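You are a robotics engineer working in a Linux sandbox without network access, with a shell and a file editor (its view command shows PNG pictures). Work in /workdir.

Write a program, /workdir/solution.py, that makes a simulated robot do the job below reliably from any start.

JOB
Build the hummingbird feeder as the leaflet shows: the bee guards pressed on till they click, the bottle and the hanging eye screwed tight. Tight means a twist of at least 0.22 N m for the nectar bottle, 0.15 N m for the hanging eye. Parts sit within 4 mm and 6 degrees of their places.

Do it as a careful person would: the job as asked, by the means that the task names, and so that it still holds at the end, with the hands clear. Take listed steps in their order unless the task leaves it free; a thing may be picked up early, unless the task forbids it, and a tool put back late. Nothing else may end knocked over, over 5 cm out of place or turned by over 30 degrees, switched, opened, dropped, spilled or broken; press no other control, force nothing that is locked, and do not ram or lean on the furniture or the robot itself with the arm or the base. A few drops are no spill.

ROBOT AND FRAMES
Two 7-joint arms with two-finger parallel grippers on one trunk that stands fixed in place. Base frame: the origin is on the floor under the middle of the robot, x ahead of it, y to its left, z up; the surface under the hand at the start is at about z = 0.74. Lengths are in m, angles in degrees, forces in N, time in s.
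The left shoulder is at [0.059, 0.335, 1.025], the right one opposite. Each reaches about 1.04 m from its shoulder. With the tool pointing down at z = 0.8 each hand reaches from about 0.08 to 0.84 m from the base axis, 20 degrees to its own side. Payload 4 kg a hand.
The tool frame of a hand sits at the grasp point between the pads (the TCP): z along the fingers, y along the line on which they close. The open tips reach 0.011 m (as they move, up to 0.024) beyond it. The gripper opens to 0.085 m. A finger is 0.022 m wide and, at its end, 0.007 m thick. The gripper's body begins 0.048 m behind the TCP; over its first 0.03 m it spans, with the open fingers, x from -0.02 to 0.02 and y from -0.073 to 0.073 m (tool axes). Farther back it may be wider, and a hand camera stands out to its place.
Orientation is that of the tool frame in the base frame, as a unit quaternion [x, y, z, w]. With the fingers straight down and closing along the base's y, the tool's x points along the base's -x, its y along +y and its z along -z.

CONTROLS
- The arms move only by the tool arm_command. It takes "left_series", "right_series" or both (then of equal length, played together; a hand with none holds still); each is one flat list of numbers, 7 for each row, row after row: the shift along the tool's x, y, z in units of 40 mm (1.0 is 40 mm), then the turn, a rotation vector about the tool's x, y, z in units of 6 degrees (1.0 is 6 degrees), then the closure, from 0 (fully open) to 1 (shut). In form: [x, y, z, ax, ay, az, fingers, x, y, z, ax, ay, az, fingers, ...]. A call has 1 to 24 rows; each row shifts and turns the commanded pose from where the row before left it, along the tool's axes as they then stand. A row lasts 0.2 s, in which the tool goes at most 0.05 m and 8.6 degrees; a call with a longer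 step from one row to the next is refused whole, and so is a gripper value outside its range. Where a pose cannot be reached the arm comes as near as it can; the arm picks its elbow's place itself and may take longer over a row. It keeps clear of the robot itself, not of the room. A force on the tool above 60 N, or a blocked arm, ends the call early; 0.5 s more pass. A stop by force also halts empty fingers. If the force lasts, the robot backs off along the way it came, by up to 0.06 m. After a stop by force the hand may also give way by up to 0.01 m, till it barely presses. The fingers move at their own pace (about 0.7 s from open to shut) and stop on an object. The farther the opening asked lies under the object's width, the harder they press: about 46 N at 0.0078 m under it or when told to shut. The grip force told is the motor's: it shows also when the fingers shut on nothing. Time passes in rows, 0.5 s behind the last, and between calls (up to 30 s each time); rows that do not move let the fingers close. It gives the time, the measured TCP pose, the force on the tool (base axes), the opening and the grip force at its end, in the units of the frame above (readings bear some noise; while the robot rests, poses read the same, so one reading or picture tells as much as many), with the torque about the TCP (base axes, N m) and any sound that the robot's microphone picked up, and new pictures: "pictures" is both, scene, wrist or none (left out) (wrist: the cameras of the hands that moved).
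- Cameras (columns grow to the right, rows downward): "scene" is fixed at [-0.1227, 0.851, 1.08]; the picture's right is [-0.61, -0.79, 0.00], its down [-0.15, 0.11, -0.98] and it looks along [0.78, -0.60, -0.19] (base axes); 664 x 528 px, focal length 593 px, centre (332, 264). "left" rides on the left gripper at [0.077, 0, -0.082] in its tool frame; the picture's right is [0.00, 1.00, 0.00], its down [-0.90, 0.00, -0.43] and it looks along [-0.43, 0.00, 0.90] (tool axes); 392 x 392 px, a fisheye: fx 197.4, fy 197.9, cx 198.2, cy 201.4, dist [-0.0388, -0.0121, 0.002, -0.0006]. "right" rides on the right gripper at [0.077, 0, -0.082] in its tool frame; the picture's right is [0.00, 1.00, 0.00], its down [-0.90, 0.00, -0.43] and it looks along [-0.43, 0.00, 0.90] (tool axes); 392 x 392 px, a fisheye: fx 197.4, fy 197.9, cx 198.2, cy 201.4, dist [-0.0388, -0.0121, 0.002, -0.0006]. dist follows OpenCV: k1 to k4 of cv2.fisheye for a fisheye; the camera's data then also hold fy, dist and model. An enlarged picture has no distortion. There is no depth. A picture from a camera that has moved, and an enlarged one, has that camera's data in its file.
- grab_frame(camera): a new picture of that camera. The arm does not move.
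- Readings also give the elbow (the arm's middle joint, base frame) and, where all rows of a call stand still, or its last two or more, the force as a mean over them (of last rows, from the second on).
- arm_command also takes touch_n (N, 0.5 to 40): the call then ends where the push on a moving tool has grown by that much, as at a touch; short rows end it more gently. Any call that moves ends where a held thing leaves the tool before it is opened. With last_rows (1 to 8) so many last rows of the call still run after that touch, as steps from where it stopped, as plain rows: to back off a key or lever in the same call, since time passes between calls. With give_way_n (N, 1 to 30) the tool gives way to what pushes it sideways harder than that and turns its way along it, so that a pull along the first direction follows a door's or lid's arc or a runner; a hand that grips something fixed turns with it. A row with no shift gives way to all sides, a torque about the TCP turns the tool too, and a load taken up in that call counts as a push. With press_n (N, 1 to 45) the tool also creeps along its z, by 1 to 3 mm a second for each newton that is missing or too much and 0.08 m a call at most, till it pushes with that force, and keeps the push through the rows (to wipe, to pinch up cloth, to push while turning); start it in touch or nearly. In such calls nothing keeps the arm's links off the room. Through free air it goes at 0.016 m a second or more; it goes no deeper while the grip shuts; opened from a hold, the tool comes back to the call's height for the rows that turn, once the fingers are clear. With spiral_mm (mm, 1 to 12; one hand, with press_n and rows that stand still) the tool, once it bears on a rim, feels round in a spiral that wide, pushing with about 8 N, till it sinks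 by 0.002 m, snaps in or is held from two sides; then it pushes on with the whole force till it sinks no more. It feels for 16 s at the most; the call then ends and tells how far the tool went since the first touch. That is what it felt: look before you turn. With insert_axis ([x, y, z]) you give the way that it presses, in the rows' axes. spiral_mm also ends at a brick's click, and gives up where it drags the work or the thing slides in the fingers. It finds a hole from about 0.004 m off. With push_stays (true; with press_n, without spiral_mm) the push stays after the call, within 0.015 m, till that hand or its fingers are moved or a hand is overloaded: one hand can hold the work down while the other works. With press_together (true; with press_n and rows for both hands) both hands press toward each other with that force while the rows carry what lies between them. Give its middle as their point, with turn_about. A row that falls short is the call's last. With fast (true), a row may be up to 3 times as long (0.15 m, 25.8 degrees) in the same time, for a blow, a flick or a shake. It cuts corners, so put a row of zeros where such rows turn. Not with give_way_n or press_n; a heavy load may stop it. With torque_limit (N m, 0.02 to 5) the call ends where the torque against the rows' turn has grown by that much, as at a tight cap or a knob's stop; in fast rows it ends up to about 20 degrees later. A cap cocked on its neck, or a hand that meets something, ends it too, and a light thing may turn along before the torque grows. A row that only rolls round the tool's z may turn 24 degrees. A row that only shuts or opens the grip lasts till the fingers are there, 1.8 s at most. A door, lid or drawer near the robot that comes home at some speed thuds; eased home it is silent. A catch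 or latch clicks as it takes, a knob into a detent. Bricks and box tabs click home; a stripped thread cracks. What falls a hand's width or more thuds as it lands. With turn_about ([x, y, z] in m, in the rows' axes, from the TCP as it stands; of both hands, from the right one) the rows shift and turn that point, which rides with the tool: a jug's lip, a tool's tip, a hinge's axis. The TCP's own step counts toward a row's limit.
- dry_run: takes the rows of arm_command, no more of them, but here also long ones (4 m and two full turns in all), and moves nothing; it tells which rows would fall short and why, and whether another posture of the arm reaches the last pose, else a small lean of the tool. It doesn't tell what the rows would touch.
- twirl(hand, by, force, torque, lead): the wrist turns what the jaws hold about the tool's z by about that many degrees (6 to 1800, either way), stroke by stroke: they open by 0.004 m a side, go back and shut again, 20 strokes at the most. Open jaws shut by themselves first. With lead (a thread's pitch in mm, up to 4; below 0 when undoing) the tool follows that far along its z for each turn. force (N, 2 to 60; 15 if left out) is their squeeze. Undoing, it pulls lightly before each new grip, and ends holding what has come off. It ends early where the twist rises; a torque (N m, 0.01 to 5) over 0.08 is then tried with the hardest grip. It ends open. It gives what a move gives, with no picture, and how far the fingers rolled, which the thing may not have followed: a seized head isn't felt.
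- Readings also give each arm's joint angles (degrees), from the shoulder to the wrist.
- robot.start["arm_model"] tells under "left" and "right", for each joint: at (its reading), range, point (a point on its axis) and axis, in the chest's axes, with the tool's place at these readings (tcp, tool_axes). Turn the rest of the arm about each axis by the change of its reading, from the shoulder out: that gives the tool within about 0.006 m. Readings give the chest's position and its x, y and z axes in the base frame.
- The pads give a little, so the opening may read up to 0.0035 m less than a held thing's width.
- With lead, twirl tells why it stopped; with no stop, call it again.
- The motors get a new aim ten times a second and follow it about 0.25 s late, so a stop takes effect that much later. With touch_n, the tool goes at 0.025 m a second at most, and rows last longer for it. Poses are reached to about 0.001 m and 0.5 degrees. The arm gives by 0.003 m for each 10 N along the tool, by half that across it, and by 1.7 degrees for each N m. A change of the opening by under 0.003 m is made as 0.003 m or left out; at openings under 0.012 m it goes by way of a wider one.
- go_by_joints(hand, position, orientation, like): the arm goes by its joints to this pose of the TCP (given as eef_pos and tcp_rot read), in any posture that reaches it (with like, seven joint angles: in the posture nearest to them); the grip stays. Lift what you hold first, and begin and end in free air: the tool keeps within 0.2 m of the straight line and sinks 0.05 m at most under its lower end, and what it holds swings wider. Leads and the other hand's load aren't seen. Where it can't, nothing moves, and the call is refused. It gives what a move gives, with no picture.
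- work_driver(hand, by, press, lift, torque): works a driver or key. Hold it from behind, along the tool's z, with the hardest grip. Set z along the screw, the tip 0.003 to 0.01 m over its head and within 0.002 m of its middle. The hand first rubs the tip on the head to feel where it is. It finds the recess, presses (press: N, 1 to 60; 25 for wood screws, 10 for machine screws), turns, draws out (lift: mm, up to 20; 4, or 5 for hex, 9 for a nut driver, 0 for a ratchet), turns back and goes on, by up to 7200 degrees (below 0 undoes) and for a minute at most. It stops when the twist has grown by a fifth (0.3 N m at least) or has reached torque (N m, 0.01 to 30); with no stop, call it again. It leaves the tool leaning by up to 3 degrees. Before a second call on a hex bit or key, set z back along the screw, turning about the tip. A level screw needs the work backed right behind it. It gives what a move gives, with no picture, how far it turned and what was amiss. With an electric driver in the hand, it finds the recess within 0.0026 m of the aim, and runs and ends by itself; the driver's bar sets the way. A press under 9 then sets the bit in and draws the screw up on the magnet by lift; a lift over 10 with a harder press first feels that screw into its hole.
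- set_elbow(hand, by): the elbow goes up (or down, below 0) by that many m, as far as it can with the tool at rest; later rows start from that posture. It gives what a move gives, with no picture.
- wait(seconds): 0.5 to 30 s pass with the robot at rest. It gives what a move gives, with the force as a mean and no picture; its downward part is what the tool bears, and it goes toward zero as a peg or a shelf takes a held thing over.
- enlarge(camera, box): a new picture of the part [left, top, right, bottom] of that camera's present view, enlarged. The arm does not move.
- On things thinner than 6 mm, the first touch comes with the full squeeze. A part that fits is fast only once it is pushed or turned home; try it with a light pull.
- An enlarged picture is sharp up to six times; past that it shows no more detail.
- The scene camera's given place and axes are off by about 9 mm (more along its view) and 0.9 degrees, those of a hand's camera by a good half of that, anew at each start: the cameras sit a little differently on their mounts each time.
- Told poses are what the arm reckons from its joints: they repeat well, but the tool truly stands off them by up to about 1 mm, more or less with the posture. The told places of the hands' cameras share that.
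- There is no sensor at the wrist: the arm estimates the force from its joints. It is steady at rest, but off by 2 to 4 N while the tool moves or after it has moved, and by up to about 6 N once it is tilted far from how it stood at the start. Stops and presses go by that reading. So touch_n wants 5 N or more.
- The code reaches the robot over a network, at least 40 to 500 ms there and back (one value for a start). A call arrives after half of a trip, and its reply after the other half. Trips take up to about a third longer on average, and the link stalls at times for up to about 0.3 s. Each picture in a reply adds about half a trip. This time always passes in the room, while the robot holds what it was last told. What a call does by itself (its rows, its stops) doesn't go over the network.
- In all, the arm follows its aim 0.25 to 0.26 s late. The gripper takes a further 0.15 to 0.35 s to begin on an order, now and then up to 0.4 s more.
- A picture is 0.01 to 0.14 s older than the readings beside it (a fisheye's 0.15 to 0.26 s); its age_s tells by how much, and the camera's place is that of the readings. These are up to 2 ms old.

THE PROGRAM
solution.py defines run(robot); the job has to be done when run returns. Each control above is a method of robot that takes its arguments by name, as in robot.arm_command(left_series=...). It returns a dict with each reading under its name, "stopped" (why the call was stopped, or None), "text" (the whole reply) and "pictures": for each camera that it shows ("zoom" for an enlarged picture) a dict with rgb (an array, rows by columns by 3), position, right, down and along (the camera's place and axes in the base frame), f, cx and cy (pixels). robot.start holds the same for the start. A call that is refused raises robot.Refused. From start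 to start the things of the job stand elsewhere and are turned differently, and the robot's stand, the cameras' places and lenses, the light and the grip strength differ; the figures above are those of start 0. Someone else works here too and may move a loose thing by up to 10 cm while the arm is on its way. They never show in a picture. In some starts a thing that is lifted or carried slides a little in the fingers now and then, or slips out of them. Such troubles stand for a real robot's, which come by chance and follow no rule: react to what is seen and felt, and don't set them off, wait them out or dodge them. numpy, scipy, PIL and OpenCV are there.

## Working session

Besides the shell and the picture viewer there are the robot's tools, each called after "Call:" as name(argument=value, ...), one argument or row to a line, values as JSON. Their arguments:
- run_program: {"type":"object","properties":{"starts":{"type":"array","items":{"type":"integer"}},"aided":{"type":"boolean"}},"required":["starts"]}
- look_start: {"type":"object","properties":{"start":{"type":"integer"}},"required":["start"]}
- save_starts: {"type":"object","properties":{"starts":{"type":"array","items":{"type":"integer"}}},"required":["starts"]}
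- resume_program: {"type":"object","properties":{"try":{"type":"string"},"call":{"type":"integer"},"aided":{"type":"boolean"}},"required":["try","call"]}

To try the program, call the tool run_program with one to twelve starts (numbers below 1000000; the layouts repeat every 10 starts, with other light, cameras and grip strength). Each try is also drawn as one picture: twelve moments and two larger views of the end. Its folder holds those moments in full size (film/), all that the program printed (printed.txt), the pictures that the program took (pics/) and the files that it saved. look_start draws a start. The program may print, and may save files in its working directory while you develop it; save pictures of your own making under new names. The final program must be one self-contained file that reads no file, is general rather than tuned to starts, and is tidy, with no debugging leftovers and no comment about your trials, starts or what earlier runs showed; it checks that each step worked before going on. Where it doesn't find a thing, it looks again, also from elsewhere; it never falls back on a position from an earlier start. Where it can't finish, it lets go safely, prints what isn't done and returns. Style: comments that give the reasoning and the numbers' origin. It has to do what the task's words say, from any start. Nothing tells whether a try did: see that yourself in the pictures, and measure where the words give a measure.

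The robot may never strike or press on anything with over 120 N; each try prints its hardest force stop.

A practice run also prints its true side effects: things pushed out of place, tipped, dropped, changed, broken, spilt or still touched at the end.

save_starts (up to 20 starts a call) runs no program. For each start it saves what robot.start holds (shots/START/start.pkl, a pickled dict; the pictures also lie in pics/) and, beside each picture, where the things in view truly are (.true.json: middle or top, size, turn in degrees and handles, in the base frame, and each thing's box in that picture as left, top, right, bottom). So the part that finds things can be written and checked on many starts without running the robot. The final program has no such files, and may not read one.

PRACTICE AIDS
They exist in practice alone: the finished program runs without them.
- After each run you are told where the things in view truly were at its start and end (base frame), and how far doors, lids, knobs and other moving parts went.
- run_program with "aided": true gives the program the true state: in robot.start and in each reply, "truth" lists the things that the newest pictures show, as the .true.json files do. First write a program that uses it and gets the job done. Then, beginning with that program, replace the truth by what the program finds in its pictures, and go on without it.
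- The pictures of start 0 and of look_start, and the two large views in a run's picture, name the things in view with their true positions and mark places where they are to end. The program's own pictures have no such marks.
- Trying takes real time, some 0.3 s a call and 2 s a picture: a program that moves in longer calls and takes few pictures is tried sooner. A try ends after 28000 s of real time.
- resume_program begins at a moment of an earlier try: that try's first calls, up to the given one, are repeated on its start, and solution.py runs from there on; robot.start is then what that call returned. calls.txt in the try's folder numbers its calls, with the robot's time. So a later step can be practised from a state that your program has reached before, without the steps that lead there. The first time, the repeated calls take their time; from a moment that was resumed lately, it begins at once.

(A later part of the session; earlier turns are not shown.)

```bash
cd /workdir; cat dev/core0.py; echo ------; cat dev/explib.py; echo -----; cat dev/explib2.py; echo ----; cat dev/explib3.py
```

```text
import numpy as np, time, pickle, cv2
from PIL import Image
from scipy.spatial.transform import Rotation as Rot
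def rot(axis,deg): return Rot.from_euler(axis,deg,degrees=True).as_matrix()
DOWN=np.diag([1.,-1,-1])
def aim(psi,tilt=0,roll=0): return rot('z',psi)@rot('x',roll)@rot('y',-tilt)@DOWN
SH={'left':np.array([0.059,0.335,1.025]),'right':np.array([0.059,-0.335,1.025])}
def heading(h,p): return np.degrees(np.arctan2(p[1]-SH[h][1],p[0]-SH[h][0]))
def tip(w): return 0.0104+np.sqrt(0.05715**2-(w/2-0.0049)**2)-0.043
class B:
    def __init__(s,robot):
        s.robot=robot;s.r=robot.start;s.n=0;s.log=[];s.truth=robot.start.get('truth');s.t0=time.time();s.cmd={h:s.pose(h) for h in SH};s.out=open('log.txt','w');s.scene=robot.start.get('pictures',{}).get('scene')
        s.g={h:(0 if s.r[h+'_opening']>0.084 else 1-s.r[h+'_opening']/0.0852 if s.r[h+'_finger_force']<5 else 1) for h in SH}
    def pose(s,h): return np.array(s.r[h+'_eef_pos']),Rot.from_quat(s.r[h+'_tcp_rot']).as_matrix()
    def call(s,name,**k):
        r=getattr(s.robot,name)(**k)
        if 'clock' in r: s.r=r
        if r.get('truth'): s.truth=r['truth']
        return r
    def tell(s,h,tag=''):
        r=s.r
        known=('clock','left_','right_','chest')
        extra=[l for l in r['text'].split('\n') if not l.startswith(known) and 'joints allow' not in l and 'stops so far' not in l]
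        p,R=s.pose(h);e=np.round((p-s.cmd[h][0])*1000,1).tolist();a=np.round(np.degrees(Rot.from_matrix(R@s.cmd[h][1].T).as_rotvec()),1).tolist()
        s.say(f"[{r['clock']:.1f}] {tag} {h[0]} p={r[h+'_eef_pos']} e={e} {a} F={r[h+'_wrist_force']} T={r[h+'_torque']} w={r[h+'_opening']} gf={r[h+'_finger_force']} q7={r[h+'_joint angles'][6]}".replace(', ',','),r['stopped'] or '',extra or '')
    def say(s,*a): print(*a,file=s.out,flush=True)
    def play(s,h,rows,**k):
        r=s.call('arm_command',**{h+'_series':[float(x) for x in np.ravel(rows)]},**k)
        p,R=s.cmd[h]
        for row in rows: p=p+R@np.array(row[:3])*0.04;R=R@Rot.from_rotvec(np.radians(6)*np.array(row[3:6])).as_matrix()
        s.cmd[h]=(p,R)
        if r['stopped'] or 'press_n' in k or 'out of reach' in r['text']: s.cmd[h]=s.pose(h)
        return r
    def show(s,*names):
        for t in s.truth:
            if t['name'] in names: s.say('   TRUE',t['name'],t['centre'],t['yaw'],t['tilt'],t['foot_top_z'])
    def rows(s,h,way,g,step=0.048,turn=8.4):
        p0,R0=s.cmd[h];rows=[]
        for p1,R1 in way:
            p1=np.array(p1,float);rv=Rot.from_matrix(R0.T@R1).as_rotvec()
            n=int(np.ceil(max(np.linalg.norm(p1-p0)/step,np.degrees(np.linalg.norm(rv))/turn,1)))
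            for i in range(n):
                Ri=R0@Rot.from_rotvec(rv*i/n).as_matrix()
                rows.append(list(Ri.T@(p1-p0)/n/0.04)+list(np.degrees(rv)/n/6)+[g])
            p0,R0=p1,R1
        return rows
    def move(s,h,*way,w=None,tag='',step=0.048,turn=8.4,**k):
        if w is not None: s.g[h]=float(np.clip(1-w/0.0855,0,1))
        if k.get('fast'): step,turn=step*2,turn*2.5
        rows=s.rows(h,way,s.g[h],step,turn)
        for i in range(0,len(rows),24):
            r=s.play(h,rows[i:i+24],**k)
            if r['stopped']: break
        s.tell(h,tag);return r
    def raw(s,h,rows,tag='',**k):
        r=s.play(h,[list(row)+[s.g[h]] for row in rows],**k);s.tell(h,tag);return r
    def grip(s,h,w,tag='grip'):
        s.g[h]=float(np.clip(1-w/0.0855,0,1));return s.raw(h,[[0]*6],tag)
    def keep(s,name,pic,h=None):
        s.n+=1;fn=f'{s.n:03d}_{name}'
        Image.fromarray(pic['rgb']).save(fn+'.png')
        pickle.dump(dict(pic={a:b for a,b in pic.items() if a!='rgb'},hand=h,truth=s.truth,read={a:b for a,b in s.r.items() if a not in('pictures','truth','arm_model')}),open(fn+'.pkl','wb'))
    def fish(s,h,name):
        s.keep(name,s.call('grab_frame',camera=h)['pictures'][h],h)
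    def tile(s,h,u,v,half,name):
        P=np.array([[u-half,v],[u+half,v],[u,v-half],[u,v+half]])
        r=np.linalg.norm(P,axis=1)+1e-9;t=np.arctan(r);td=t*(1-0.0388*t**2-0.0121*t**4+0.002*t**6-0.0006*t**8)
        Q=P*(td/r)[:,None]*[197.4,197.9]+[198.2,201.4]
        box=[Q[0,0],Q[2,1],Q[1,0],Q[3,1]]
        p=s.call('enlarge',camera=h,box=[int(round(np.clip(x,0,392))) for x in box])['pictures']['zoom'];s.keep(name,p,h);return p
    def zoom(s,h,X,rad,name):
        if h=='scene':
            c=s.scene;d=np.array(X)-c['position'];z=d@c['along'];u=c['cx']+c['f']*(d@c['right'])/z;v=c['cy']+c['f']*(d@c['down'])/z;k=c['f']*rad/z
            try:
                p=s.call('enlarge',camera='scene',box=[int(u-k*1.25),int(v-k),int(u+k*1.25),int(v+k)])['pictures']['zoom'];s.keep(name,p,h)
            except s.robot.Refused as e: print(e)
            return
        p,R=s.pose(h);C=p+R@[0.077,0,-0.082];A=R@np.array([[0,1,0],[-0.9026,0,-0.4305],[-0.4305,0,0.9026]]).T
        d=A.T@(np.array(X)-C);return s.tile(h,d[0]/d[2],d[1]/d[2],rad*np.linalg.norm(d)/d[2]**2,name)
    def find(s,name,near=None):
        T=[t for t in s.truth if t['name']==name]
        if near is not None: T.sort(key=lambda t:np.linalg.norm(np.array(t['centre'][:2])-near[:2]))
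        return T[0]
    def home(s,h,p,R,like):
        r=s.call('go_by_joints',hand=h,position=[float(x) for x in p],orientation=[float(x) for x in Rot.from_matrix(R).as_quat()],like=like);s.cmd[h]=(np.array(p,float),R);s.tell(h,'joints')

UP=np.array([0,0,1.])
def unit(a): return np.array([np.cos(np.radians(a)),np.sin(np.radians(a)),0])
def near(a,ref,per): return ref+(a-ref+per/2)%per-per/2
def tcp(xy,ztip,R,w):
    # the tool point for which the pads' lowest corner is at ztip and the pad centre line passes xy 5 mm above it
    low=abs(R[2,0])*0.011
    T=np.array([xy[0],xy[1],0.74+ztip+low])
    return T-R[:,2]*tip(w)
def over(b,h,p,R,z=0.86,**k):
    p0,R0=b.cmd[h];way=[]
    if p0[2]<z-0.01: way.append(([p0[0],p0[1],z],R0))
    way.append(([p[0],p[1],max(z,p[2])],R))
    if p[2]<z: way.append((p,R))
    return b.move(h,*way,**k)
def pick(b,h,p,R,w0,w1,name,X,rad,hov=0.05):
    over(b,h,p+UP*hov,R,w=w0,tag='hover '+name);b.zoom(h,X,rad,name+'_hover')
    b.move(h,(p,R),step=0.02,tag='down');b.grip(h,w1);b.zoom(h,X,rad,name+'_grip');b.show(name)
    b.move(h,(p+UP*0.03,R),step=0.02,tag='lift')

def wrist(h,p,R):
    S=SH[h];v=p-0.3095*R[:,2]-S;d=np.linalg.norm(v);u=v/d
    n=np.cross(UP,u);n/=np.linalg.norm(n)
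    B_=np.arccos(np.clip((0.3144**2+d*d-0.4208**2)/(2*0.3144*d),-1,1))
    f=u*np.cos(B_)+np.cross(n,u)*np.sin(B_);z=R[:,2]
    a=np.cross(f,z);j6=np.degrees(np.arctan2(np.linalg.norm(a),f@z));a/=np.linalg.norm(a)
    j5=np.degrees(np.arctan2(np.cross(n,a)@f,n@a))
    y=-R[:,1];j7=np.degrees(np.arctan2(np.cross(a,y)@z,a@y))
    return d,j5,j6,j7
def split(h,p,R):
    z=R[:,2];ax=np.cross(-UP,z);s=np.linalg.norm(ax);v=ax*np.arctan2(s,-z[2])/max(s,1e-9)
    M=Rot.from_rotvec(-v).as_matrix()@R;psi=np.degrees(np.arctan2(M[1,0],M[0,0]))
    return v,near(psi,heading(h,p-0.3095*z)-wrist(h,p,R)[3],360)
def sweep(b,h,*way,**k):
    p0,R0=b.cmd[h];out=[]
    for p1,R1 in way:
        p1=np.array(p1,float);v0,s0=split(h,p0,R0);v1,s1=split(h,p1,R1)
        n=int(np.ceil(max(np.linalg.norm(p1-p0)/0.047,np.hypot(s1-s0,np.degrees(np.linalg.norm(v1-v0)))/8,1)))
        for t in np.arange(1,n+1)/n: out.append((p0+(p1-p0)*t,Rot.from_rotvec(v0+(v1-v0)*t).as_matrix()@aim(s0+(s1-s0)*t)))
        p0,R0=p1,R1
    r=b.move(h,*out,**k);b.say('    model',np.round(wrist(h,p0,R0),2),'true',r[h+'_joint angles']);return r
def over(b,h,p,R,z=0.86,**k):
    p0,R0=b.cmd[h];way=[]
    if p0[2]<z-0.01: way.append(([p0[0],p0[1],z],R0))
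    way.append(([p[0],p[1],max(z,p[2])],R))
    if p[2]<z: way.append((p,R))
    return sweep(b,h,*way,**k)
def best_stand(h,spot,rel,t):
    out=[]
    for psi in range(0,360,10):
        R=aim(psi,t);p=np.array([spot[0],spot[1],0.74])+R@rel;d,j5,j6,j7=wrist(h,p,R)
        out.append((min((0.72-d)*500,110-abs(j5),j6-15,112-j6,160-abs(j7)),psi))
    return max(out)
------
def posts(B_,r=0.046): return [np.array(B_['centre'])*[1,1,0]+r*unit(B_['yaw']-18+72*k)+UP*0.794 for k in range(5)]
def do_ring(b,h='left'):
    Bs=b.find('feeder base');Rg=b.find('perch ring');c=np.array(Rg['centre']);cb=np.array(Bs['centre'])
    az=near(Rg['yaw']+18,230,72);R=aim(az-270);p=tcp(c+0.098*unit(az),0.003,R,0.008)
    pick(b,h,p,R,0.022,0,'perch ring',c,0.12)
    b.zoom(h,c+UP*0.03,0.12,'ring_held');b.show('perch ring');b.zoom('scene',c,0.14,'ring_scene')
    az2=near(Bs['yaw']+18,az,72);R=aim(az2-270);p=tcp(cb+0.098*unit(az2),0.008,R,0.008)
    over(b,h,p+UP*0.06,R,z=0.87,tag='over base');b.zoom(h,cb,0.12,'ring_over');b.show('perch ring')
    b.move(h,(p-UP*0.002,R),touch_n=6,tag='lower');b.zoom('scene',cb,0.14,'ring_scene');b.show('perch ring','feeder base')
    b.grip(h,0.02);b.move(h,(p+UP*0.08,R),tag='up');b.zoom(h,cb,0.12,'ring_on');b.show('perch ring','feeder base')
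def do_gasket(b,h='left',w=0.037):
    Bs=b.find('feeder base');G=b.find('gasket');c=np.array(G['centre']);cb=np.array(Bs['centre'])
    R=aim(0);p=tcp(c,0.001,R,0.04)
    pick(b,h,p,R,0.055,w,'gasket',c,0.035)
    p=tcp(cb,0.032,R,0.04);over(b,h,p+UP*0.03,R,tag='over');b.zoom(h,cb+UP*0.03,0.04,'gasket_over');b.show('gasket')
    b.move(h,(p,R),touch_n=5,tag='lower');b.zoom(h,cb,0.04,'gasket_low');b.show('gasket')
    b.grip(h,0.047);b.move(h,(p+UP*0.06,R),tag='up');b.zoom(h,cb,0.08,'gasket_on');b.show('gasket','feeder base')
def do_flower(b,F,k,h='left',off=(0,0,0)):
    Bs=b.find('feeder base');c=np.array(F['centre']);P=posts(Bs)[k]
    R=aim(near(F['yaw'],0,36));p=tcp(c,0.005,R,0.03)
    pick(b,h,p,R,0.045,0.028,'feeder flower',c+UP*0.007,0.028)
    b.zoom(h,c+UP*0.037,0.028,'flower_held');c2=np.array(b.find('feeder flower',c)['centre']);d=(c2-c)*[1,1,0]
    p=tcp(P-d+off,0.035,R,0.03);over(b,h,p+UP*0.032,R,tag='over');b.zoom(h,P+UP*0.008,0.035,'flower_over');b.say('post',P,b.find('feeder flower',P))
    b.move(h,(p,R),touch_n=5,tag='lower');b.zoom(h,P,0.035,'flower_low');b.say(b.find('feeder flower',P))
    b.grip(h,0.038);b.move(h,(p+UP*0.05,R),tag='up');b.zoom(h,P,0.035,'flower_on');b.say(b.find('feeder flower',P));b.show('feeder base')
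def do_guard(b,G,k,h='left',off=(0,0,0)):
    Bs=b.find('feeder base');c=np.array(G['centre']);P=posts(Bs)[k]
    R=aim(0);p=tcp(c,0.003,R,0.016)
    pick(b,h,p,R,0.03,0,'bee guard',c,0.02)
    p=tcp(P+off,0.047,R,0.016);over(b,h,p+UP*0.02,R,tag='over');b.zoom(h,P+UP*0.005,0.025,'guard_over');b.say('post',P,b.find('bee guard',P))
    b.move(h,(p,R),touch_n=5,step=0.003,tag='lower');b.zoom(h,P,0.025,'guard_low');b.say(b.find('bee guard',P))
    for i in range(9):
        r=b.raw(h,[[0,0,0.05,0,0,0]],'push')
        if r[h+'_wrist_force'][2]>48 or r['stopped'] or 'snap' in r['text']: break
    b.zoom(h,P,0.025,'guard_pushed');b.say(b.find('bee guard',P))
    b.move(h,(b.pose(h)[0],R),tag='relax')
    b.grip(h,0.025);b.move(h,(p+UP*0.05,R),tag='up');b.zoom(h,P,0.035,'guard_on');b.say(b.find('bee guard',P));b.show('feeder base')
def stand_bottle(b,h,spot,t=45):
    T=b.find('nectar bottle');c=np.array(T['centre']);a=unit(T['yaw']+180);psi=near(T['yaw'],heading(h,c),360)
    R=aim(psi,t);p=c+a*0.005-R[:,2]*0.005
    pick(b,h,p,R,0.08,0.052,'nectar bottle',c,0.09,hov=0.08)
    b.zoom(h,c+UP*0.03,0.09,'bottle_held');b.show('nectar bottle')
    R2=aim(psi,t-90);M=R2@R.T;foot=c-a*0.0725
    m,psi2=best_stand(h,spot,R.T@(p-foot)*0,t-90);b.say('stand',m,psi2);R3=aim(psi2,t-90);M=R3@R.T
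    q=np.array([spot[0],spot[1],0.74])+M@(p-foot)
    sweep(b,h,(p+UP*0.12,R),(q+UP*0.07,R3),(q+UP*0.02,R3),tag='upright');b.zoom(h,q-UP*0.01,0.09,'bottle_upright');b.show('nectar bottle');b.zoom('scene',q,0.2,'scene')
    b.move(h,(q-UP*0.005,R3),touch_n=5,tag='lower');b.grip(h,0.08);p,R=b.cmd[h];b.move(h,(p-R[:,2]*0.07,R),tag='back');b.zoom(h,q,0.09,'bottle_stands');b.show('nectar bottle')
-----
def meanT(b,h,n=3):
    T=[];F=[]
    for i in range(n):
        r=b.call('wait',seconds=0.5);T.append(r[h+'_torque']);F.append(r[h+'_mean force'])
    b.say('   T',[t[2] for t in T],np.round(np.mean(F,0),1))
def bottle_on(b,h,psi=0):
    b.fish(h,'all');T=b.find('nectar bottle');c=np.array(T['centre']);cb=np.array(b.find('feeder base')['centre'])
    R=aim(psi);p=np.array([c[0],c[1],0.74+0.103])
    over(b,h,p+UP*0.07,R,z=0.92,w=0.078,tag='hover');b.zoom(h,c+UP*0.03,0.06,'bottle_top')
    b.move(h,(p,R),step=0.02,tag='down');b.grip(h,0.0);b.zoom(h,c,0.07,'bottle_grip');b.show('nectar bottle')
    d=(np.array(b.find('nectar bottle')['centre'])-c)*[1,1,0]
    q=np.array([cb[0],cb[1],0.74+0.103+0.05])-d
    over(b,h,q+UP*0.008,R,z=0.92,tag='over');b.zoom(h,cb+UP*0.05,0.06,'bottle_over');b.show('nectar bottle','feeder base')
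    b.move(h,(q-UP*0.02,R),touch_n=5,step=0.003,tag='lower');b.zoom('scene',cb+UP*0.05,0.08,'scene');b.show('nectar bottle','feeder base')
def stand_eye(b,h,spot,t=57):
    b.fish(h,'all');E=b.find('hanging eye');c=np.array(E['centre']);a=unit(E['yaw']-90);psi=near(E['yaw']+90,heading(h,c),360)
    ax=a*np.cos(np.radians(15))-UP*np.sin(np.radians(15));rc=c+ax*0.006;foot=c-ax*0.0225
    over(b,h,[c[0],c[1],0.82],aim(psi,10),z=0.9,w=0.05,tag='look');b.zoom(h,c,0.035,'eye_look')
    R=aim(psi,t);corner=rc*[1,1,0]+UP*0.7408-a*0.0027;p=corner+R[:,0]*0.011-R[:,2]*tip(0.033)
    sweep(b,h,(p+UP*0.03,R),tag='hover');b.zoom(h,c,0.035,'eye_hover')
    b.move(h,(p,R),step=0.01,tag='down');b.grip(h,0.038);b.grip(h,0.026);b.zoom(h,c,0.035,'eye_grip');b.show('hanging eye');b.zoom('scene',p,0.12,'scene')
    m,psi2=best_stand(h,spot,np.zeros(3),t-105);b.say('stand',m,psi2);R3=aim(psi2,t-105);M=R3@R.T;b.eyepsi=psi2+90
    q=np.array([spot[0],spot[1],0.74])+M@(p-foot)
    sweep(b,h,(p+UP*0.1,R),(q+UP*0.09,R3),(q+UP*0.01,R3),tag='upright');b.zoom(h,[spot[0],spot[1],0.77],0.035,'eye_upright');b.show('hanging eye');b.zoom('scene',q,0.12,'scene')
    b.move(h,(q-UP*0.005,R3),touch_n=5,step=0.003,tag='lower');b.show('hanging eye');b.grip(h,0.05);p,R=b.cmd[h];b.move(h,(p-R[:,2]*0.05,R),(p-R[:,2]*0.05+UP*0.05,R),tag='back');b.zoom(h,[spot[0],spot[1],0.76],0.035,'eye_stands');b.show('hanging eye')
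----
def do_gasket(b,h='left',psi=0):
    b.fish(h,'all');c=np.array(b.find('gasket')['centre']);cb=np.array(b.find('feeder base')['centre'])
    R=aim(psi);off=R[:,1]*0.0139;p=tcp(c+off,0.0015,R,0.01)
    over(b,h,p+UP*0.03,R,w=0.02,tag='hover');b.zoom(h,c,0.035,'gasket_hover')
    b.move(h,(p,R),step=0.02,tag='down');b.grip(h,0.008);b.move(h,(p+UP*0.03,R),tag='lift');b.zoom(h,c+UP*0.03,0.035,'gasket_held')
    c=np.array(b.find('gasket')['centre']);q=p+(cb-c)*[1,1,0]+UP*0.047
    over(b,h,q+UP*0.012,R,z=0.86,tag='over');b.zoom(h,cb+UP*0.03,0.04,'gasket_over')
    b.move(h,(q,R),touch_n=5,step=0.003,tag='lower');b.grip(h,0.018);b.move(h,(q+UP*0.04,R),tag='up');b.zoom(h,cb,0.05,'gasket_on');b.show('gasket','feeder base')
def bottle_on(b,h,psi=0):
    b.fish(h,'all');T=b.find('nectar bottle');c=np.array(T['centre']);cb=np.array(b.find('feeder base')['centre'])
    R=aim(psi);p=np.array([c[0],c[1],0.74+0.109])
    over(b,h,p+UP*0.07,R,z=0.92,w=0.078,tag='hover');b.zoom(h,c+UP*0.03,0.06,'bottle_top')
    b.move(h,(p,R),step=0.02,tag='down');b.grip(h,0.0);b.zoom(h,c,0.07,'bottle_grip');b.show('nectar bottle')
    d=(np.array(b.find('nectar bottle')['centre'])-c)*[1,1,0]
    q=np.array([cb[0],cb[1],0.74+0.109+0.05])-d
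    over(b,h,q+UP*0.008,R,z=0.92,tag='over');b.zoom(h,cb+UP*0.05,0.06,'bottle_over');b.show('nectar bottle','feeder base')
    b.move(h,(q-UP*0.02,R),touch_n=5,step=0.003,tag='lower');b.zoom('scene',cb+UP*0.05,0.08,'scene');b.show('nectar bottle','feeder base')
def screw(b,h,name,stroke,lead,wopen,press,limit,nmax=8):
    n=int(round(stroke/22.5));da=stroke/n
    for i in range(nmax):
        r=b.call('wait',seconds=0.5);z0=r[h+'_eef_pos'][2]
        b.raw(h,[[0,0,press*0.0003/0.04/2,0,0,0]]*2,'press')
        r=b.raw(h,[[0,0,lead*da/360/0.04,0,0,da/6]]*n,'screw',torque_limit=limit);meanT(b,h,2)
        b.zoom('scene',b.find(name)['centre'],0.08,'scene');b.show(name,'feeder base','nectar bottle')
        if r['stopped']: return True
        p,R=b.cmd[h];b.move(h,([p[0],p[1],b.pose(h)[0][2]],R),tag='relax')
        b.grip(h,wopen);b.raw(h,[[0,0,0,0,0,-da/6]]*n,'back');b.grip(h,0)
def ramp(b,h,name,press,top,step=2,n=40):
    b.raw(h,[[0,0,press*0.0003/0.04/2,0,0,0]]*2,'press')
    for i in range(n):
        r=b.raw(h,[[0,0,0,0,0,step/6]],'ramp')
        if i%5==4: b.fish(h,'ramp');b.show(name,'feeder base')
        if 'heard' in r['text'] or r[h+'_torque'][2]>top: break
    b.zoom('scene',b.find(name)['centre'],0.08,'scene');b.show(name,'feeder base','nectar bottle')
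def let_go(b,h,w):
    p,R=b.cmd[h];b.move(h,([p[0],p[1],b.pose(h)[0][2]],R),tag='relax');b.grip(h,w);p,R=b.cmd[h];b.move(h,(p+UP*0.07,R),tag='up')
def do_moat(b,h,psi=0):
    b.fish(h,'all');c=np.array(b.find('ant moat')['centre']);T=b.find('nectar bottle');cb=np.array(T['centre']);top=T['foot_top_z'][1]
    R=aim(psi);p=tcp(c,0.005,R,0.054)
    p0,R0=b.cmd[h];sweep(b,h,([c[0],c[1],p0[2]],R),w=0.07);pick(b,h,p,R,0.07,0.051,'ant moat',c,0.05)
    b.move(h,([c[0],c[1],0.97],R),tag='up');b.zoom(h,[c[0],c[1],0.955],0.05,'moat_held');c2=np.array(b.find('ant moat')['centre'])
    q=p+(cb-c2)*[1,1,0]+UP*(top-0.74)
    b.move(h,(q+UP*0.012,R),tag='over');b.zoom(h,[cb[0],cb[1],top],0.05,'moat_over');b.show('ant moat','nectar bottle')
    b.move(h,(q-UP*0.04,R),touch_n=5,step=0.004,tag='lower');b.zoom(h,[cb[0],cb[1],top-0.02],0.05,'moat_low');b.show('ant moat','nectar bottle')
    let_go(b,h,0.07);b.zoom(h,[cb[0],cb[1],top-0.02],0.05,'moat_on');b.show('ant moat','nectar bottle')
def eye_on(b,h,ztip):
    b.fish(h,'all');E=b.find('hanging eye');c=np.array(E['centre']);b.say(E)
    p0,R0=b.cmd[h];sweep(b,h,([c[0],c[1],p0[2]],aim(0)),w=0.04);b.fish(h,'all');E=b.find('hanging eye');c=np.array(E['centre'])
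    psi=near(b.eyepsi,60,180);R=aim(psi);w=0.022 if ztip<0.01 else 0.006;p=tcp(c,ztip,R,w)
    pick(b,h,p,R,0.04,0,'hanging eye',c,0.04)
    b.move(h,([c[0],c[1],1.0],R),tag='up');b.zoom(h,[c[0],c[1],0.98],0.04,'eye_held');c2=np.array(b.find('hanging eye')['centre']);b.show('hanging eye')
    T=b.find('nectar bottle');cb=np.array(T['centre']);top=T['foot_top_z'][1]
    q=p+(cb-c2)*[1,1,0]+UP*(top-0.74)
    b.move(h,(q+UP*0.01,R),tag='over');b.zoom(h,[cb[0],cb[1],top],0.04,'eye_over');b.show('hanging eye','nectar bottle')
    b.move(h,(q-UP*0.015,R),touch_n=5,step=0.003,tag='lower');b.zoom(h,[cb[0],cb[1],top],0.04,'eye_low');b.show('hanging eye','nectar bottle')
```

```bash
cd /workdir; cat dev/exp7.py; echo ------; cat dev/exp6.py; echo -----; cat dev/t_sh2.py; cat mont.py; cat truth.py
```

```text
class Abort(Exception): pass
def chk(b,h,r):
    if 'out of reach' in r['text'] or (r['stopped'] and 'asked' not in r['stopped']): b.say('ABORT');raise Abort()
def dist(h,c): return np.hypot(c[0]-SH[h][0],c[1]-SH[h][1])
def tcp2(xy,z,R,w):
    # pad end edge passes over xy; lowest corner at height z
    t=np.arcsin(abs(R[2,0]));u=-np.sign(R[2,0])*min(0.007,0.012*t)
    return np.array([xy[0],xy[1],z+(0.011-abs(u))*np.sin(t)])-R[:,0]*u-R[:,2]*tip(w)
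def look(b,h,X,psi,tilt,d,rad,name,off=(0,0),z=None):
    R=aim(psi,tilt);A=R@np.array([[0,1,0],[-0.9026,0,-0.4305],[-0.4305,0,0.9026]]).T
    p=np.array(X)-A@[off[0],off[1],d]-R@[0.077,0,-0.082]
    r=over(b,h,p,R,z=z or 0.83,tag=name);chk(b,h,r)
    b.zoom(h,X,rad,name)
def nearest(b,name,xy,skip=()):
    T=[t for t in b.all if t['name']==name and not any(t is s for s in skip)]
    return min(T,key=lambda t:np.hypot(t['centre'][0]-xy[0],t['centre'][1]-xy[1]))
def calib(b,h,xy):
    F=nearest(b,'feeder flower',xy);X=np.array(F['centre']);hd=heading(h,X)
    for psi,t,d,off in [(0,25,0.2,(0.08,-0.03)),(-85,0,0.2,(0,0)),(0,0,0.19,(-0.07,0)),(85,0,0.2,(0,0)),(0,35,0.19,(0,0))]:
        try: look(b,h,X,hd+psi,t,d,0.035,'cal',off)
        except Abort: pass
def hovers(b,h):
    for name,rad,d in [('hanging eye',0.045,0.2),('ant moat',0.05,0.2),('nectar bottle',0.11,0.24),('gasket',0.045,0.2),('bee guard',0.04,0.2)]:
        T=nearest(b,name,SH[h]+[0.5,0,0]);c=np.array(T['centre'])
        if min(SH,key=lambda k:dist(k,c))!=h: continue
        look(b,h,c,heading(h,c),25,d,rad,'top '+name,z=0.87);b.zoom(h,c,0.13,'wide '+name)
def put(b,h,T,P,tilt,w0,w1,wr,zt,zfoot,psi,psi2,name):
    c=np.array(T['centre']);R=aim(psi,tilt);p=tcp2(c,0.74+zt,R,wr)
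    r=over(b,h,p+UP*0.035,R,w=w0,tag='hover '+name);chk(b,h,r);b.zoom(h,c,0.04,name+'_hover')
    c=np.array(b.find(T['name'],c)['centre']);p=tcp2(c,0.74+zt,R,wr)
    b.move(h,(p,R),step=0.02,tag='down');b.grip(h,w1);b.zoom(h,c,0.03,name+'_grip')
    if b.r[h+'_opening']<wr-0.005: raise Abort()
    R2=aim(psi2,tilt);q=tcp2(P,zfoot+zt,R2,wr);back=-unit(psi2)*0.022
    r=over(b,h,q+back+UP*0.003,R2,z=0.84,tag='before');chk(b,h,r);b.zoom(h,np.array(P)+back/2,0.04,name+'_before')
    b.say('  true',b.find(T['name'],P+back),b.find('feeder base'))
    q=q-(b.pose(h)[0]-b.cmd[h][0])*[1,1,0]
    b.move(h,(q,R2),tag='over');b.zoom(h,P,0.03,name+'_over')
    return q,R2
def run(robot):
    b=B(robot);seen={}
    try:
        for h,ys in (('right',(-0.2,)),('left',(0.42,0.14))):
            b.home(h,[0.5,ys[0],1.04],aim(0,25),[0,10,0,90,0,55,0])
            for y in ys:
                if y!=ys[0]: b.move(h,([0.5,y,1.04],aim(0,25)))
                b.fish(h,'sv_fish')
                for t in b.truth: seen[(t['name'],round(t['centre'][0],2),round(t['centre'][1],2))]=t
                for u in (-0.33,0.33):
                    for v in (-0.1,-0.75): b.tile(h,u,v,0.38,'sv_tile')
            b.all=list(seen.values())
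            calib(b,h,SH[h]+[0.5,-0.1 if h=='left' else 0.1,0]);hovers(b,h)
            if h=='right': sweep(b,h,(b.cmd[h][0]+UP*0.05,b.cmd[h][1]),([0.35,-0.5,1.0],aim(-20,0)))
        h='left';Bs=nearest(b,'feeder base',[0,0]);cb=np.array(Bs['centre']);Rg=nearest(b,'perch ring',[0,0]);c=np.array(Rg['centre'])
        look(b,h,cb,heading(h,cb),25,0.22,0.1,'top base',z=0.87);look(b,h,c,heading(h,c),25,0.24,0.13,'top ring',z=0.87)
        do_ring(b);do_gasket(b,psi=0)
        b.fish(h,'all');Bs=b.find('feeder base');ks=np.argsort([dist(h,P) for P in posts(Bs)]);used=[]
        for k,tilt in zip(ks,(0,30,20)):
            b.fish(h,'all');P=posts(b.find('feeder base'))[k];F=nearest(b,'feeder flower',SH[h],used);used.append(F);c=F['centre']
            tilt=max(tilt,np.clip((dist(h,c)-0.68)*250,0,40),np.clip((dist(h,P)-0.68)*250,0,40))
            q,R=put(b,h,F,P,tilt,0.045,0.028,0.03,0.004,0.797,near(F['yaw'],heading(h,c),36),heading(h,P),'flower')
            b.move(h,(q-UP*0.023,R),touch_n=5,tag='lower')
            if b.pose(h)[0][2]>q[2]-0.012:
                b.raw(h,[[0]*6],'spiral',press_n=8,spiral_mm=3,insert_axis=[float(x) for x in R.T@-UP])
            b.grip(h,0.038);b.move(h,(q+UP*0.012,R),tag='up');b.zoom(h,P-UP*0.01,0.035,'flower_on');b.say(b.find('feeder flower',P))
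        for i,(k,tilt) in enumerate(zip(ks,(0,30,15))):
            b.fish(h,'all');P=posts(b.find('feeder base'))[k];G=nearest(b,'bee guard',SH[h],used);used.append(G);c=G['centre']
            tilt=max(tilt,np.clip((dist(h,c)-0.68)*250,0,40),np.clip((dist(h,P)-0.68)*250,0,40))
            q,R=put(b,h,G,P,tilt,0.03,0,0.016,0.003,0.797,heading(h,c),heading(h,P),'guard');down=[float(x) for x in R.T@-UP]
            b.move(h,(q-UP*0.016,R),touch_n=5,step=0.004,tag='lower');b.say('  sank',round(q[2]-b.pose(h)[0][2],4))
            if i==0:
                for j in range(9):
                    r=b.raw(h,[list(np.array(down)*0.1)+[0,0,0]],'push')
                    if r[h+'_wrist_force'][2]>48 or r['stopped'] or 'snap' in r['text']: break
            else: b.raw(h,[[0]*6],'spiral',press_n=45 if i==1 else 8,spiral_mm=3,insert_axis=down)
            b.say('  sank',round(q[2]-b.pose(h)[0][2],4))
            b.move(h,(b.pose(h)[0],R),tag='relax');b.grip(h,0.025);b.move(h,(q+UP*0.018,R),tag='up');b.zoom(h,P,0.035,'guard_on');b.say(b.find('bee guard',P),b.find('feeder base'))
            if i!=1:
                P=np.array(b.find('bee guard',P)['centre']);R=aim(heading(h,P),tilt);q=tcp2(P,0.803,R,0.0)
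                b.move(h,(q+UP*0.005,R),(q,R),w=0,tag='above');b.move(h,(q-UP*0.04,R),touch_n=40,step=0.005,tag='top press')
                b.move(h,(q+UP*0.025,R),w=0.025,tag='up');b.zoom(h,P,0.035,'guard_on2');b.say(b.find('bee guard',P),b.find('feeder base'))
        cb=np.array(b.find('feeder base')['centre']);look(b,h,cb,heading(h,cb),25,0.24,0.12,'top feeder',z=0.87)
    except Abort: pass
------
def tau(b):
    r=b.r;d=np.array(r['right_eef_pos'])-b.axis
    return -(r['right_torque'][2]+np.cross(d,r['right_wrist_force'])[2])-b.t0_
def hold(b,k,t=70):
    h='right';Bs=b.find('feeder base');P=posts(Bs)[k];b.axis=np.array(Bs['centre']);az=Bs['yaw']-18+72*k+180
    R=aim(az,t);corner=P*[1,1,0]+UP*(0.74+0.0465)+unit(az)*0.005;p=corner+R[:,0]*0.011-R[:,2]*tip(0.016)
    pre=p-R[:,2]*0.06+UP*0.06;d,j5,j6,j7=wrist(h,pre,R);b.say('hold model',d,j5,j6,j7)
    if abs(j5)>90: j5,j6,j7=near(j5+180,0,360),-j6,near(j7+180,0,360)
    b.home(h,pre,R,[float(-heading(h,pre-0.3095*R[:,2])),45,0,85,float(j5),float(j6),float(j7)]);b.say(b.r['right_joint angles'])
    b.move(h,(p-R[:,2]*0.04,R),w=0.028,tag='pre');b.zoom(h,P,0.06,'hold_pre');b.move(h,(p,R),step=0.015,tag='in');b.grip(h,0);b.zoom(h,P,0.06,'hold');b.zoom('scene',P,0.15,'scene');b.show('feeder base')
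    b.say(b.r['right_joint angles']);b.t0_=0;b.t0_=tau(b)
def turn(b,h,deg,lead,tag,**k):
    n=int(np.ceil(abs(deg)/23));da=deg/n
    r=b.play(h,[[0,0,lead*da/360/0.04,0,0,da/6,b.g[h]]]*n,**k);b.tot+=deg
    ex=[l for l in r['text'].split('\n') if 'heard' in l or 'reach' in l or 'other arm' in l]
    e=np.degrees(Rot.from_matrix(b.pose(h)[1]@b.cmd[h][1].T).as_rotvec())[2]
    b.say(f"{r['clock']:.1f} {tag} tot {b.tot:.0f} tau {tau(b):.3f} RF {r['right_wrist_force']} RT {r['right_torque'][2]} LT {r['left_torque'][2]} LF {r['left_wrist_force']} lag {e:.2f} z {r['left_eef_pos'][2]} q7 {r['left_joint angles'][6]}",r['stopped'] or '',ex or '')
    return r
def regrip(b,h,deg,w,press,wg=0):
    n=int(np.ceil(deg/23));p,R=b.cmd[h];dz=(p[2]-b.pose(h)[0][2])/0.04;go=1-w/0.0855;gc=1-wg/0.0855
    b.play(h,[[0,0,dz,0,0,0,gc]]+[[0,0,0,0,0,0,go]]+[[0,0,0,0,0,-deg/n/6,go]]*n+[[0,0,0,0,0,0,go],[0,0,0,0,0,0,gc],[0,0,press/0.04,0,0,0,gc]]);b.g[h]=gc
    b.tell(h,'regrip');b.say('   tau',tau(b))
def screw2(b,h,name,stroke,lead,w,free,step,fine,top):
    b.tot=0;b.raw(h,[[0,0,0.003/0.04,0,0,0]],'press');b.say('   tau',tau(b))
    for i in range(free):
        turn(b,h,stroke,lead,'stroke');b.zoom('scene',b.find(name)['centre'],0.12,'scene');b.show(name,'feeder base');regrip(b,h,stroke,w,0.003)
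    used=0;t0=tau(b)
    for i in range(90):
        s=fine if tau(b)-t0>0.06 else step
        r=turn(b,h,s,lead,'ramp');used+=s
        if 'heard' in r['text'] or tau(b)>top or r['stopped']: break
        if used>=stroke+20:
            b.fish(h,'ramp');b.show(name,'feeder base');regrip(b,h,stroke,w,0.003);used-=stroke
    b.zoom('scene',b.find(name)['centre'],0.12,'scene');b.show(name,'feeder base','nectar bottle')
    if 'heard' in r['text']:
        for i in range(3): turn(b,h,fine*2,lead,'after')
    turn(b,h,-2,0,'unload')
def run(robot):
    b=B(robot);h='left';var={593.4:0,697.3:1,697.6:2}.get(b.scene['f'],3);b.say('var',var,b.scene['f'])
    b.home(h,[0.5,0.3,0.98],aim(0,0),[0,20,0,95,0,65,0])
    sweep(b,'right',([0.35,-0.5,1.0],aim(-20,0)))
    do_gasket(b)
    sweep(b,h,([0.52,0.27,0.95],aim(0,0)))
    b.fish(h,'all');stand_bottle(b,h,[0.57,0.36])
    sweep(b,h,([0.5,0.15,0.97],aim(0,0)));b.fish(h,'all')
    do_flower(b,b.find('feeder flower',[0.585,0.01]),2);b.fish(h,'all');do_guard(b,b.find('bee guard',[0.51,0.224]),2)
    if var>=2:
        sweep(b,h,([0.55,0.05,0.99],aim(0,0)));stand_eye(b,h,[0.53,0.45])
    sweep(b,h,([0.52,0.27,0.97],aim(0,0)))
    bottle_on(b,h,psi=[120,125,115,120][var]) if var%2==0 else bottle_on2(b,h)
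    hold(b,2)
    screw2(b,h,'nectar bottle',240,0.003,0.068,2,15,2 if var%2 else 3,3.0 if var<2 else 0.5)
    let_go(b,h,0.075)
    if var<2: return
    sweep(b,h,(b.cmd[h][0]+UP*0.02,aim(0,0)));b.grip('right',0.028);p,R=b.cmd['right'];b.move('right',(p-R[:,2]*0.05,R),(p-R[:,2]*0.05+[-0.15,-0.3,0.1],R))
    sweep(b,h,([0.66,0.1,0.97],aim(0,0)))
    do_moat(b,h)
    sweep(b,h,([0.53,0.4,1.0],aim(0,0)))
    eye_on(b,h,0.018 if var%2==0 else 0.003)
    hold(b,2)
    screw2(b,h,'hanging eye',180,0.001,0.042,6,20,2,2.5)
    let_go(b,h,0.042)
def bottle_on2(b,h):
    b.fish(h,'all');T=b.find('nectar bottle');c=np.array(T['centre']);cb=np.array(b.find('feeder base')['centre'])
    R=aim(10);p=np.array([c[0],c[1],0.74+0.109])
    over(b,h,p+UP*0.07,R,z=0.92,w=0.078,tag='hover')
    b.move(h,(p,R),step=0.02,tag='down');b.grip(h,0.0);b.zoom(h,c,0.07,'bottle_grip');b.show('nectar bottle')
    q=np.array([cb[0],cb[1],0.74+0.109+0.05]);R=aim(120)
    over(b,h,q+UP*0.008,R,z=0.92,tag='over');b.zoom(h,cb+UP*0.05,0.06,'bottle_over');b.show('nectar bottle','feeder base')
    b.move(h,(q-UP*0.02,R),touch_n=5,step=0.003,tag='lower');b.zoom('scene',cb+UP*0.05,0.08,'scene');b.show('nectar bottle','feeder base')
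-----
from t_sh import *
def rest(S,t,yaw,lean,mid):
    R=spin(UP*yaw)@spin([0,lean,0]);z=-min((s@R.T)[:,2].min() for L in S.solids.values() for s in L)
    return Pose((np.array(t['centre'])-R[:,2]*mid)*FLAT+UP*(0.74+z),R)
def eye(P): return Shape({'yellow':[lathe([(P['rn'],0),(P['rn'],P['zn']),(3,P['zc'])])]+[Pose(UP*P['zr']*MM,spin([0,90,0]))(w) for w in hoop(tube(P['rt'],P['rm'],0),24)]},[],180)
def bottle(P): return Shape({'red':[lathe([(P['rc'],0),(P['rc'],P['zc'])])],'clear':[lathe([(P['rc'],0),(P['rc'],P['zc'])]),lathe([(P['rn'],P['zc']),(29,P['zs']),(29,P['zb']),(27,P['zb']+5),(P['rt'],P['zt'])],sides=32)],'yellow':[lathe([(3,115),(3,P['ze']-2),(2,P['ze'])],sides=12)]})
def post(P): return Shape({},[(0,0,54,P['r'])])
def neck(P): return Shape({},[(0,0,50,P['ro']),(0,0,50,P['ri'])])
def ring(P): return Shape({'green':[lathe([(P['bo'],0),(P['bo'],14)],sides=48)]+hoop(tube(P['rt'],P['rm'],P['zt']),40)+[Pose(np.zeros(3),spin(UP*72*k))(box((70,97),(-P['sw'],P['sw']),(P['s0'],P['s1']))) for k in range(5)]},[],72)
def moat(P): return Shape({'red':[lathe([(P['r0'],0),(P['r1'],20)],sides=40)]},[(0,0,20,P['ri']),(0,0,20,P['rb']),(0,0,20,P['rh'])])
if __name__=='__main__':
    ims=[]
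    ims+=go(gasket,dict(ri=13.5,ro=20),['ri','ro'],[views('top gasket'),views('gasket_hover')],'gasket',up)
    ims+=go(moat,dict(r0=27,r1=27,ri=23.6,rb=8,rh=3.7,zb=20),['r0','r1','ri','rb','rh'],[views('top ant moat'),views('ant moat_hover',['009*','010*'])],'ant moat',up,rounds=(4,3,2,2))
    P=dict(rn=11,zn=11,zc=15,zr=28.5,rt=3,rm=13.25);S=eye(P)
    ims+=go(eye,P,list(P),[views('top hanging eye'),views('eye_look',['00*','010*']),views('eye_hover',['009*','010*'])],'hanging eye',lambda t:rest(S,t,t['yaw']-90,105,0.0225),dof=[.02,.02,0.004,2,2,10])
    P=dict(rc=21,zc=15,rn=17,zs=42,zb=104,rt=22,zt=113,ze=145);S=bottle(P)
    ims+=go(bottle,P,list(P),[views('top nectar bottle'),views('nectar bottle_hover',['009*','010*'])],'nectar bottle',lambda t:rest(S,t,t['yaw']+180,90,0.0725),dof=[.02,.02,0.003,0,0,10],minsup=0.1)
    ims+=go(neck,dict(ro=11,ri=8.3),['ro','ri'],[views('gasket_on')],'feeder base',up,rounds=(4,3,2,2))
    sheet(ims,5,w=392)
import sys
from PIL import Image, ImageDraw
def mont(files,out,cols=3,size=None,label=True):
    ims=[Image.open(f).convert('RGB') for f in files]
    if size: ims=[i.resize((int(size),int(size*i.height/i.width)),Image.LANCZOS) for i in ims]
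    w=max(i.width for i in ims);h=max(i.height for i in ims)
    rows=(len(ims)+cols-1)//cols
    W=Image.new('RGB',(w*min(cols,len(ims)),h*rows))
    d=ImageDraw.Draw(W)
    for k,i in enumerate(ims):
        W.paste(i,(w*(k%cols),h*(k//cols)))
        if label: d.text((w*(k%cols)+3,h*(k//cols)+3),files[k].split('/')[-1],fill=(0,255,255))
    W.save(out)
if __name__=='__main__':
    mont(sys.argv[4:],sys.argv[1],int(sys.argv[2]),int(sys.argv[3]) or None)
import json,pickle,numpy as np
def things(i):
    T={}
    for c in ['scene','left','right']:
        for t in json.load(open(f'shots/{i}/pics/000_{c}.true.json'))['things']:
            T[(t['name'],tuple(t['centre']))]=t
    return [T[k] for k in sorted(T)]
```

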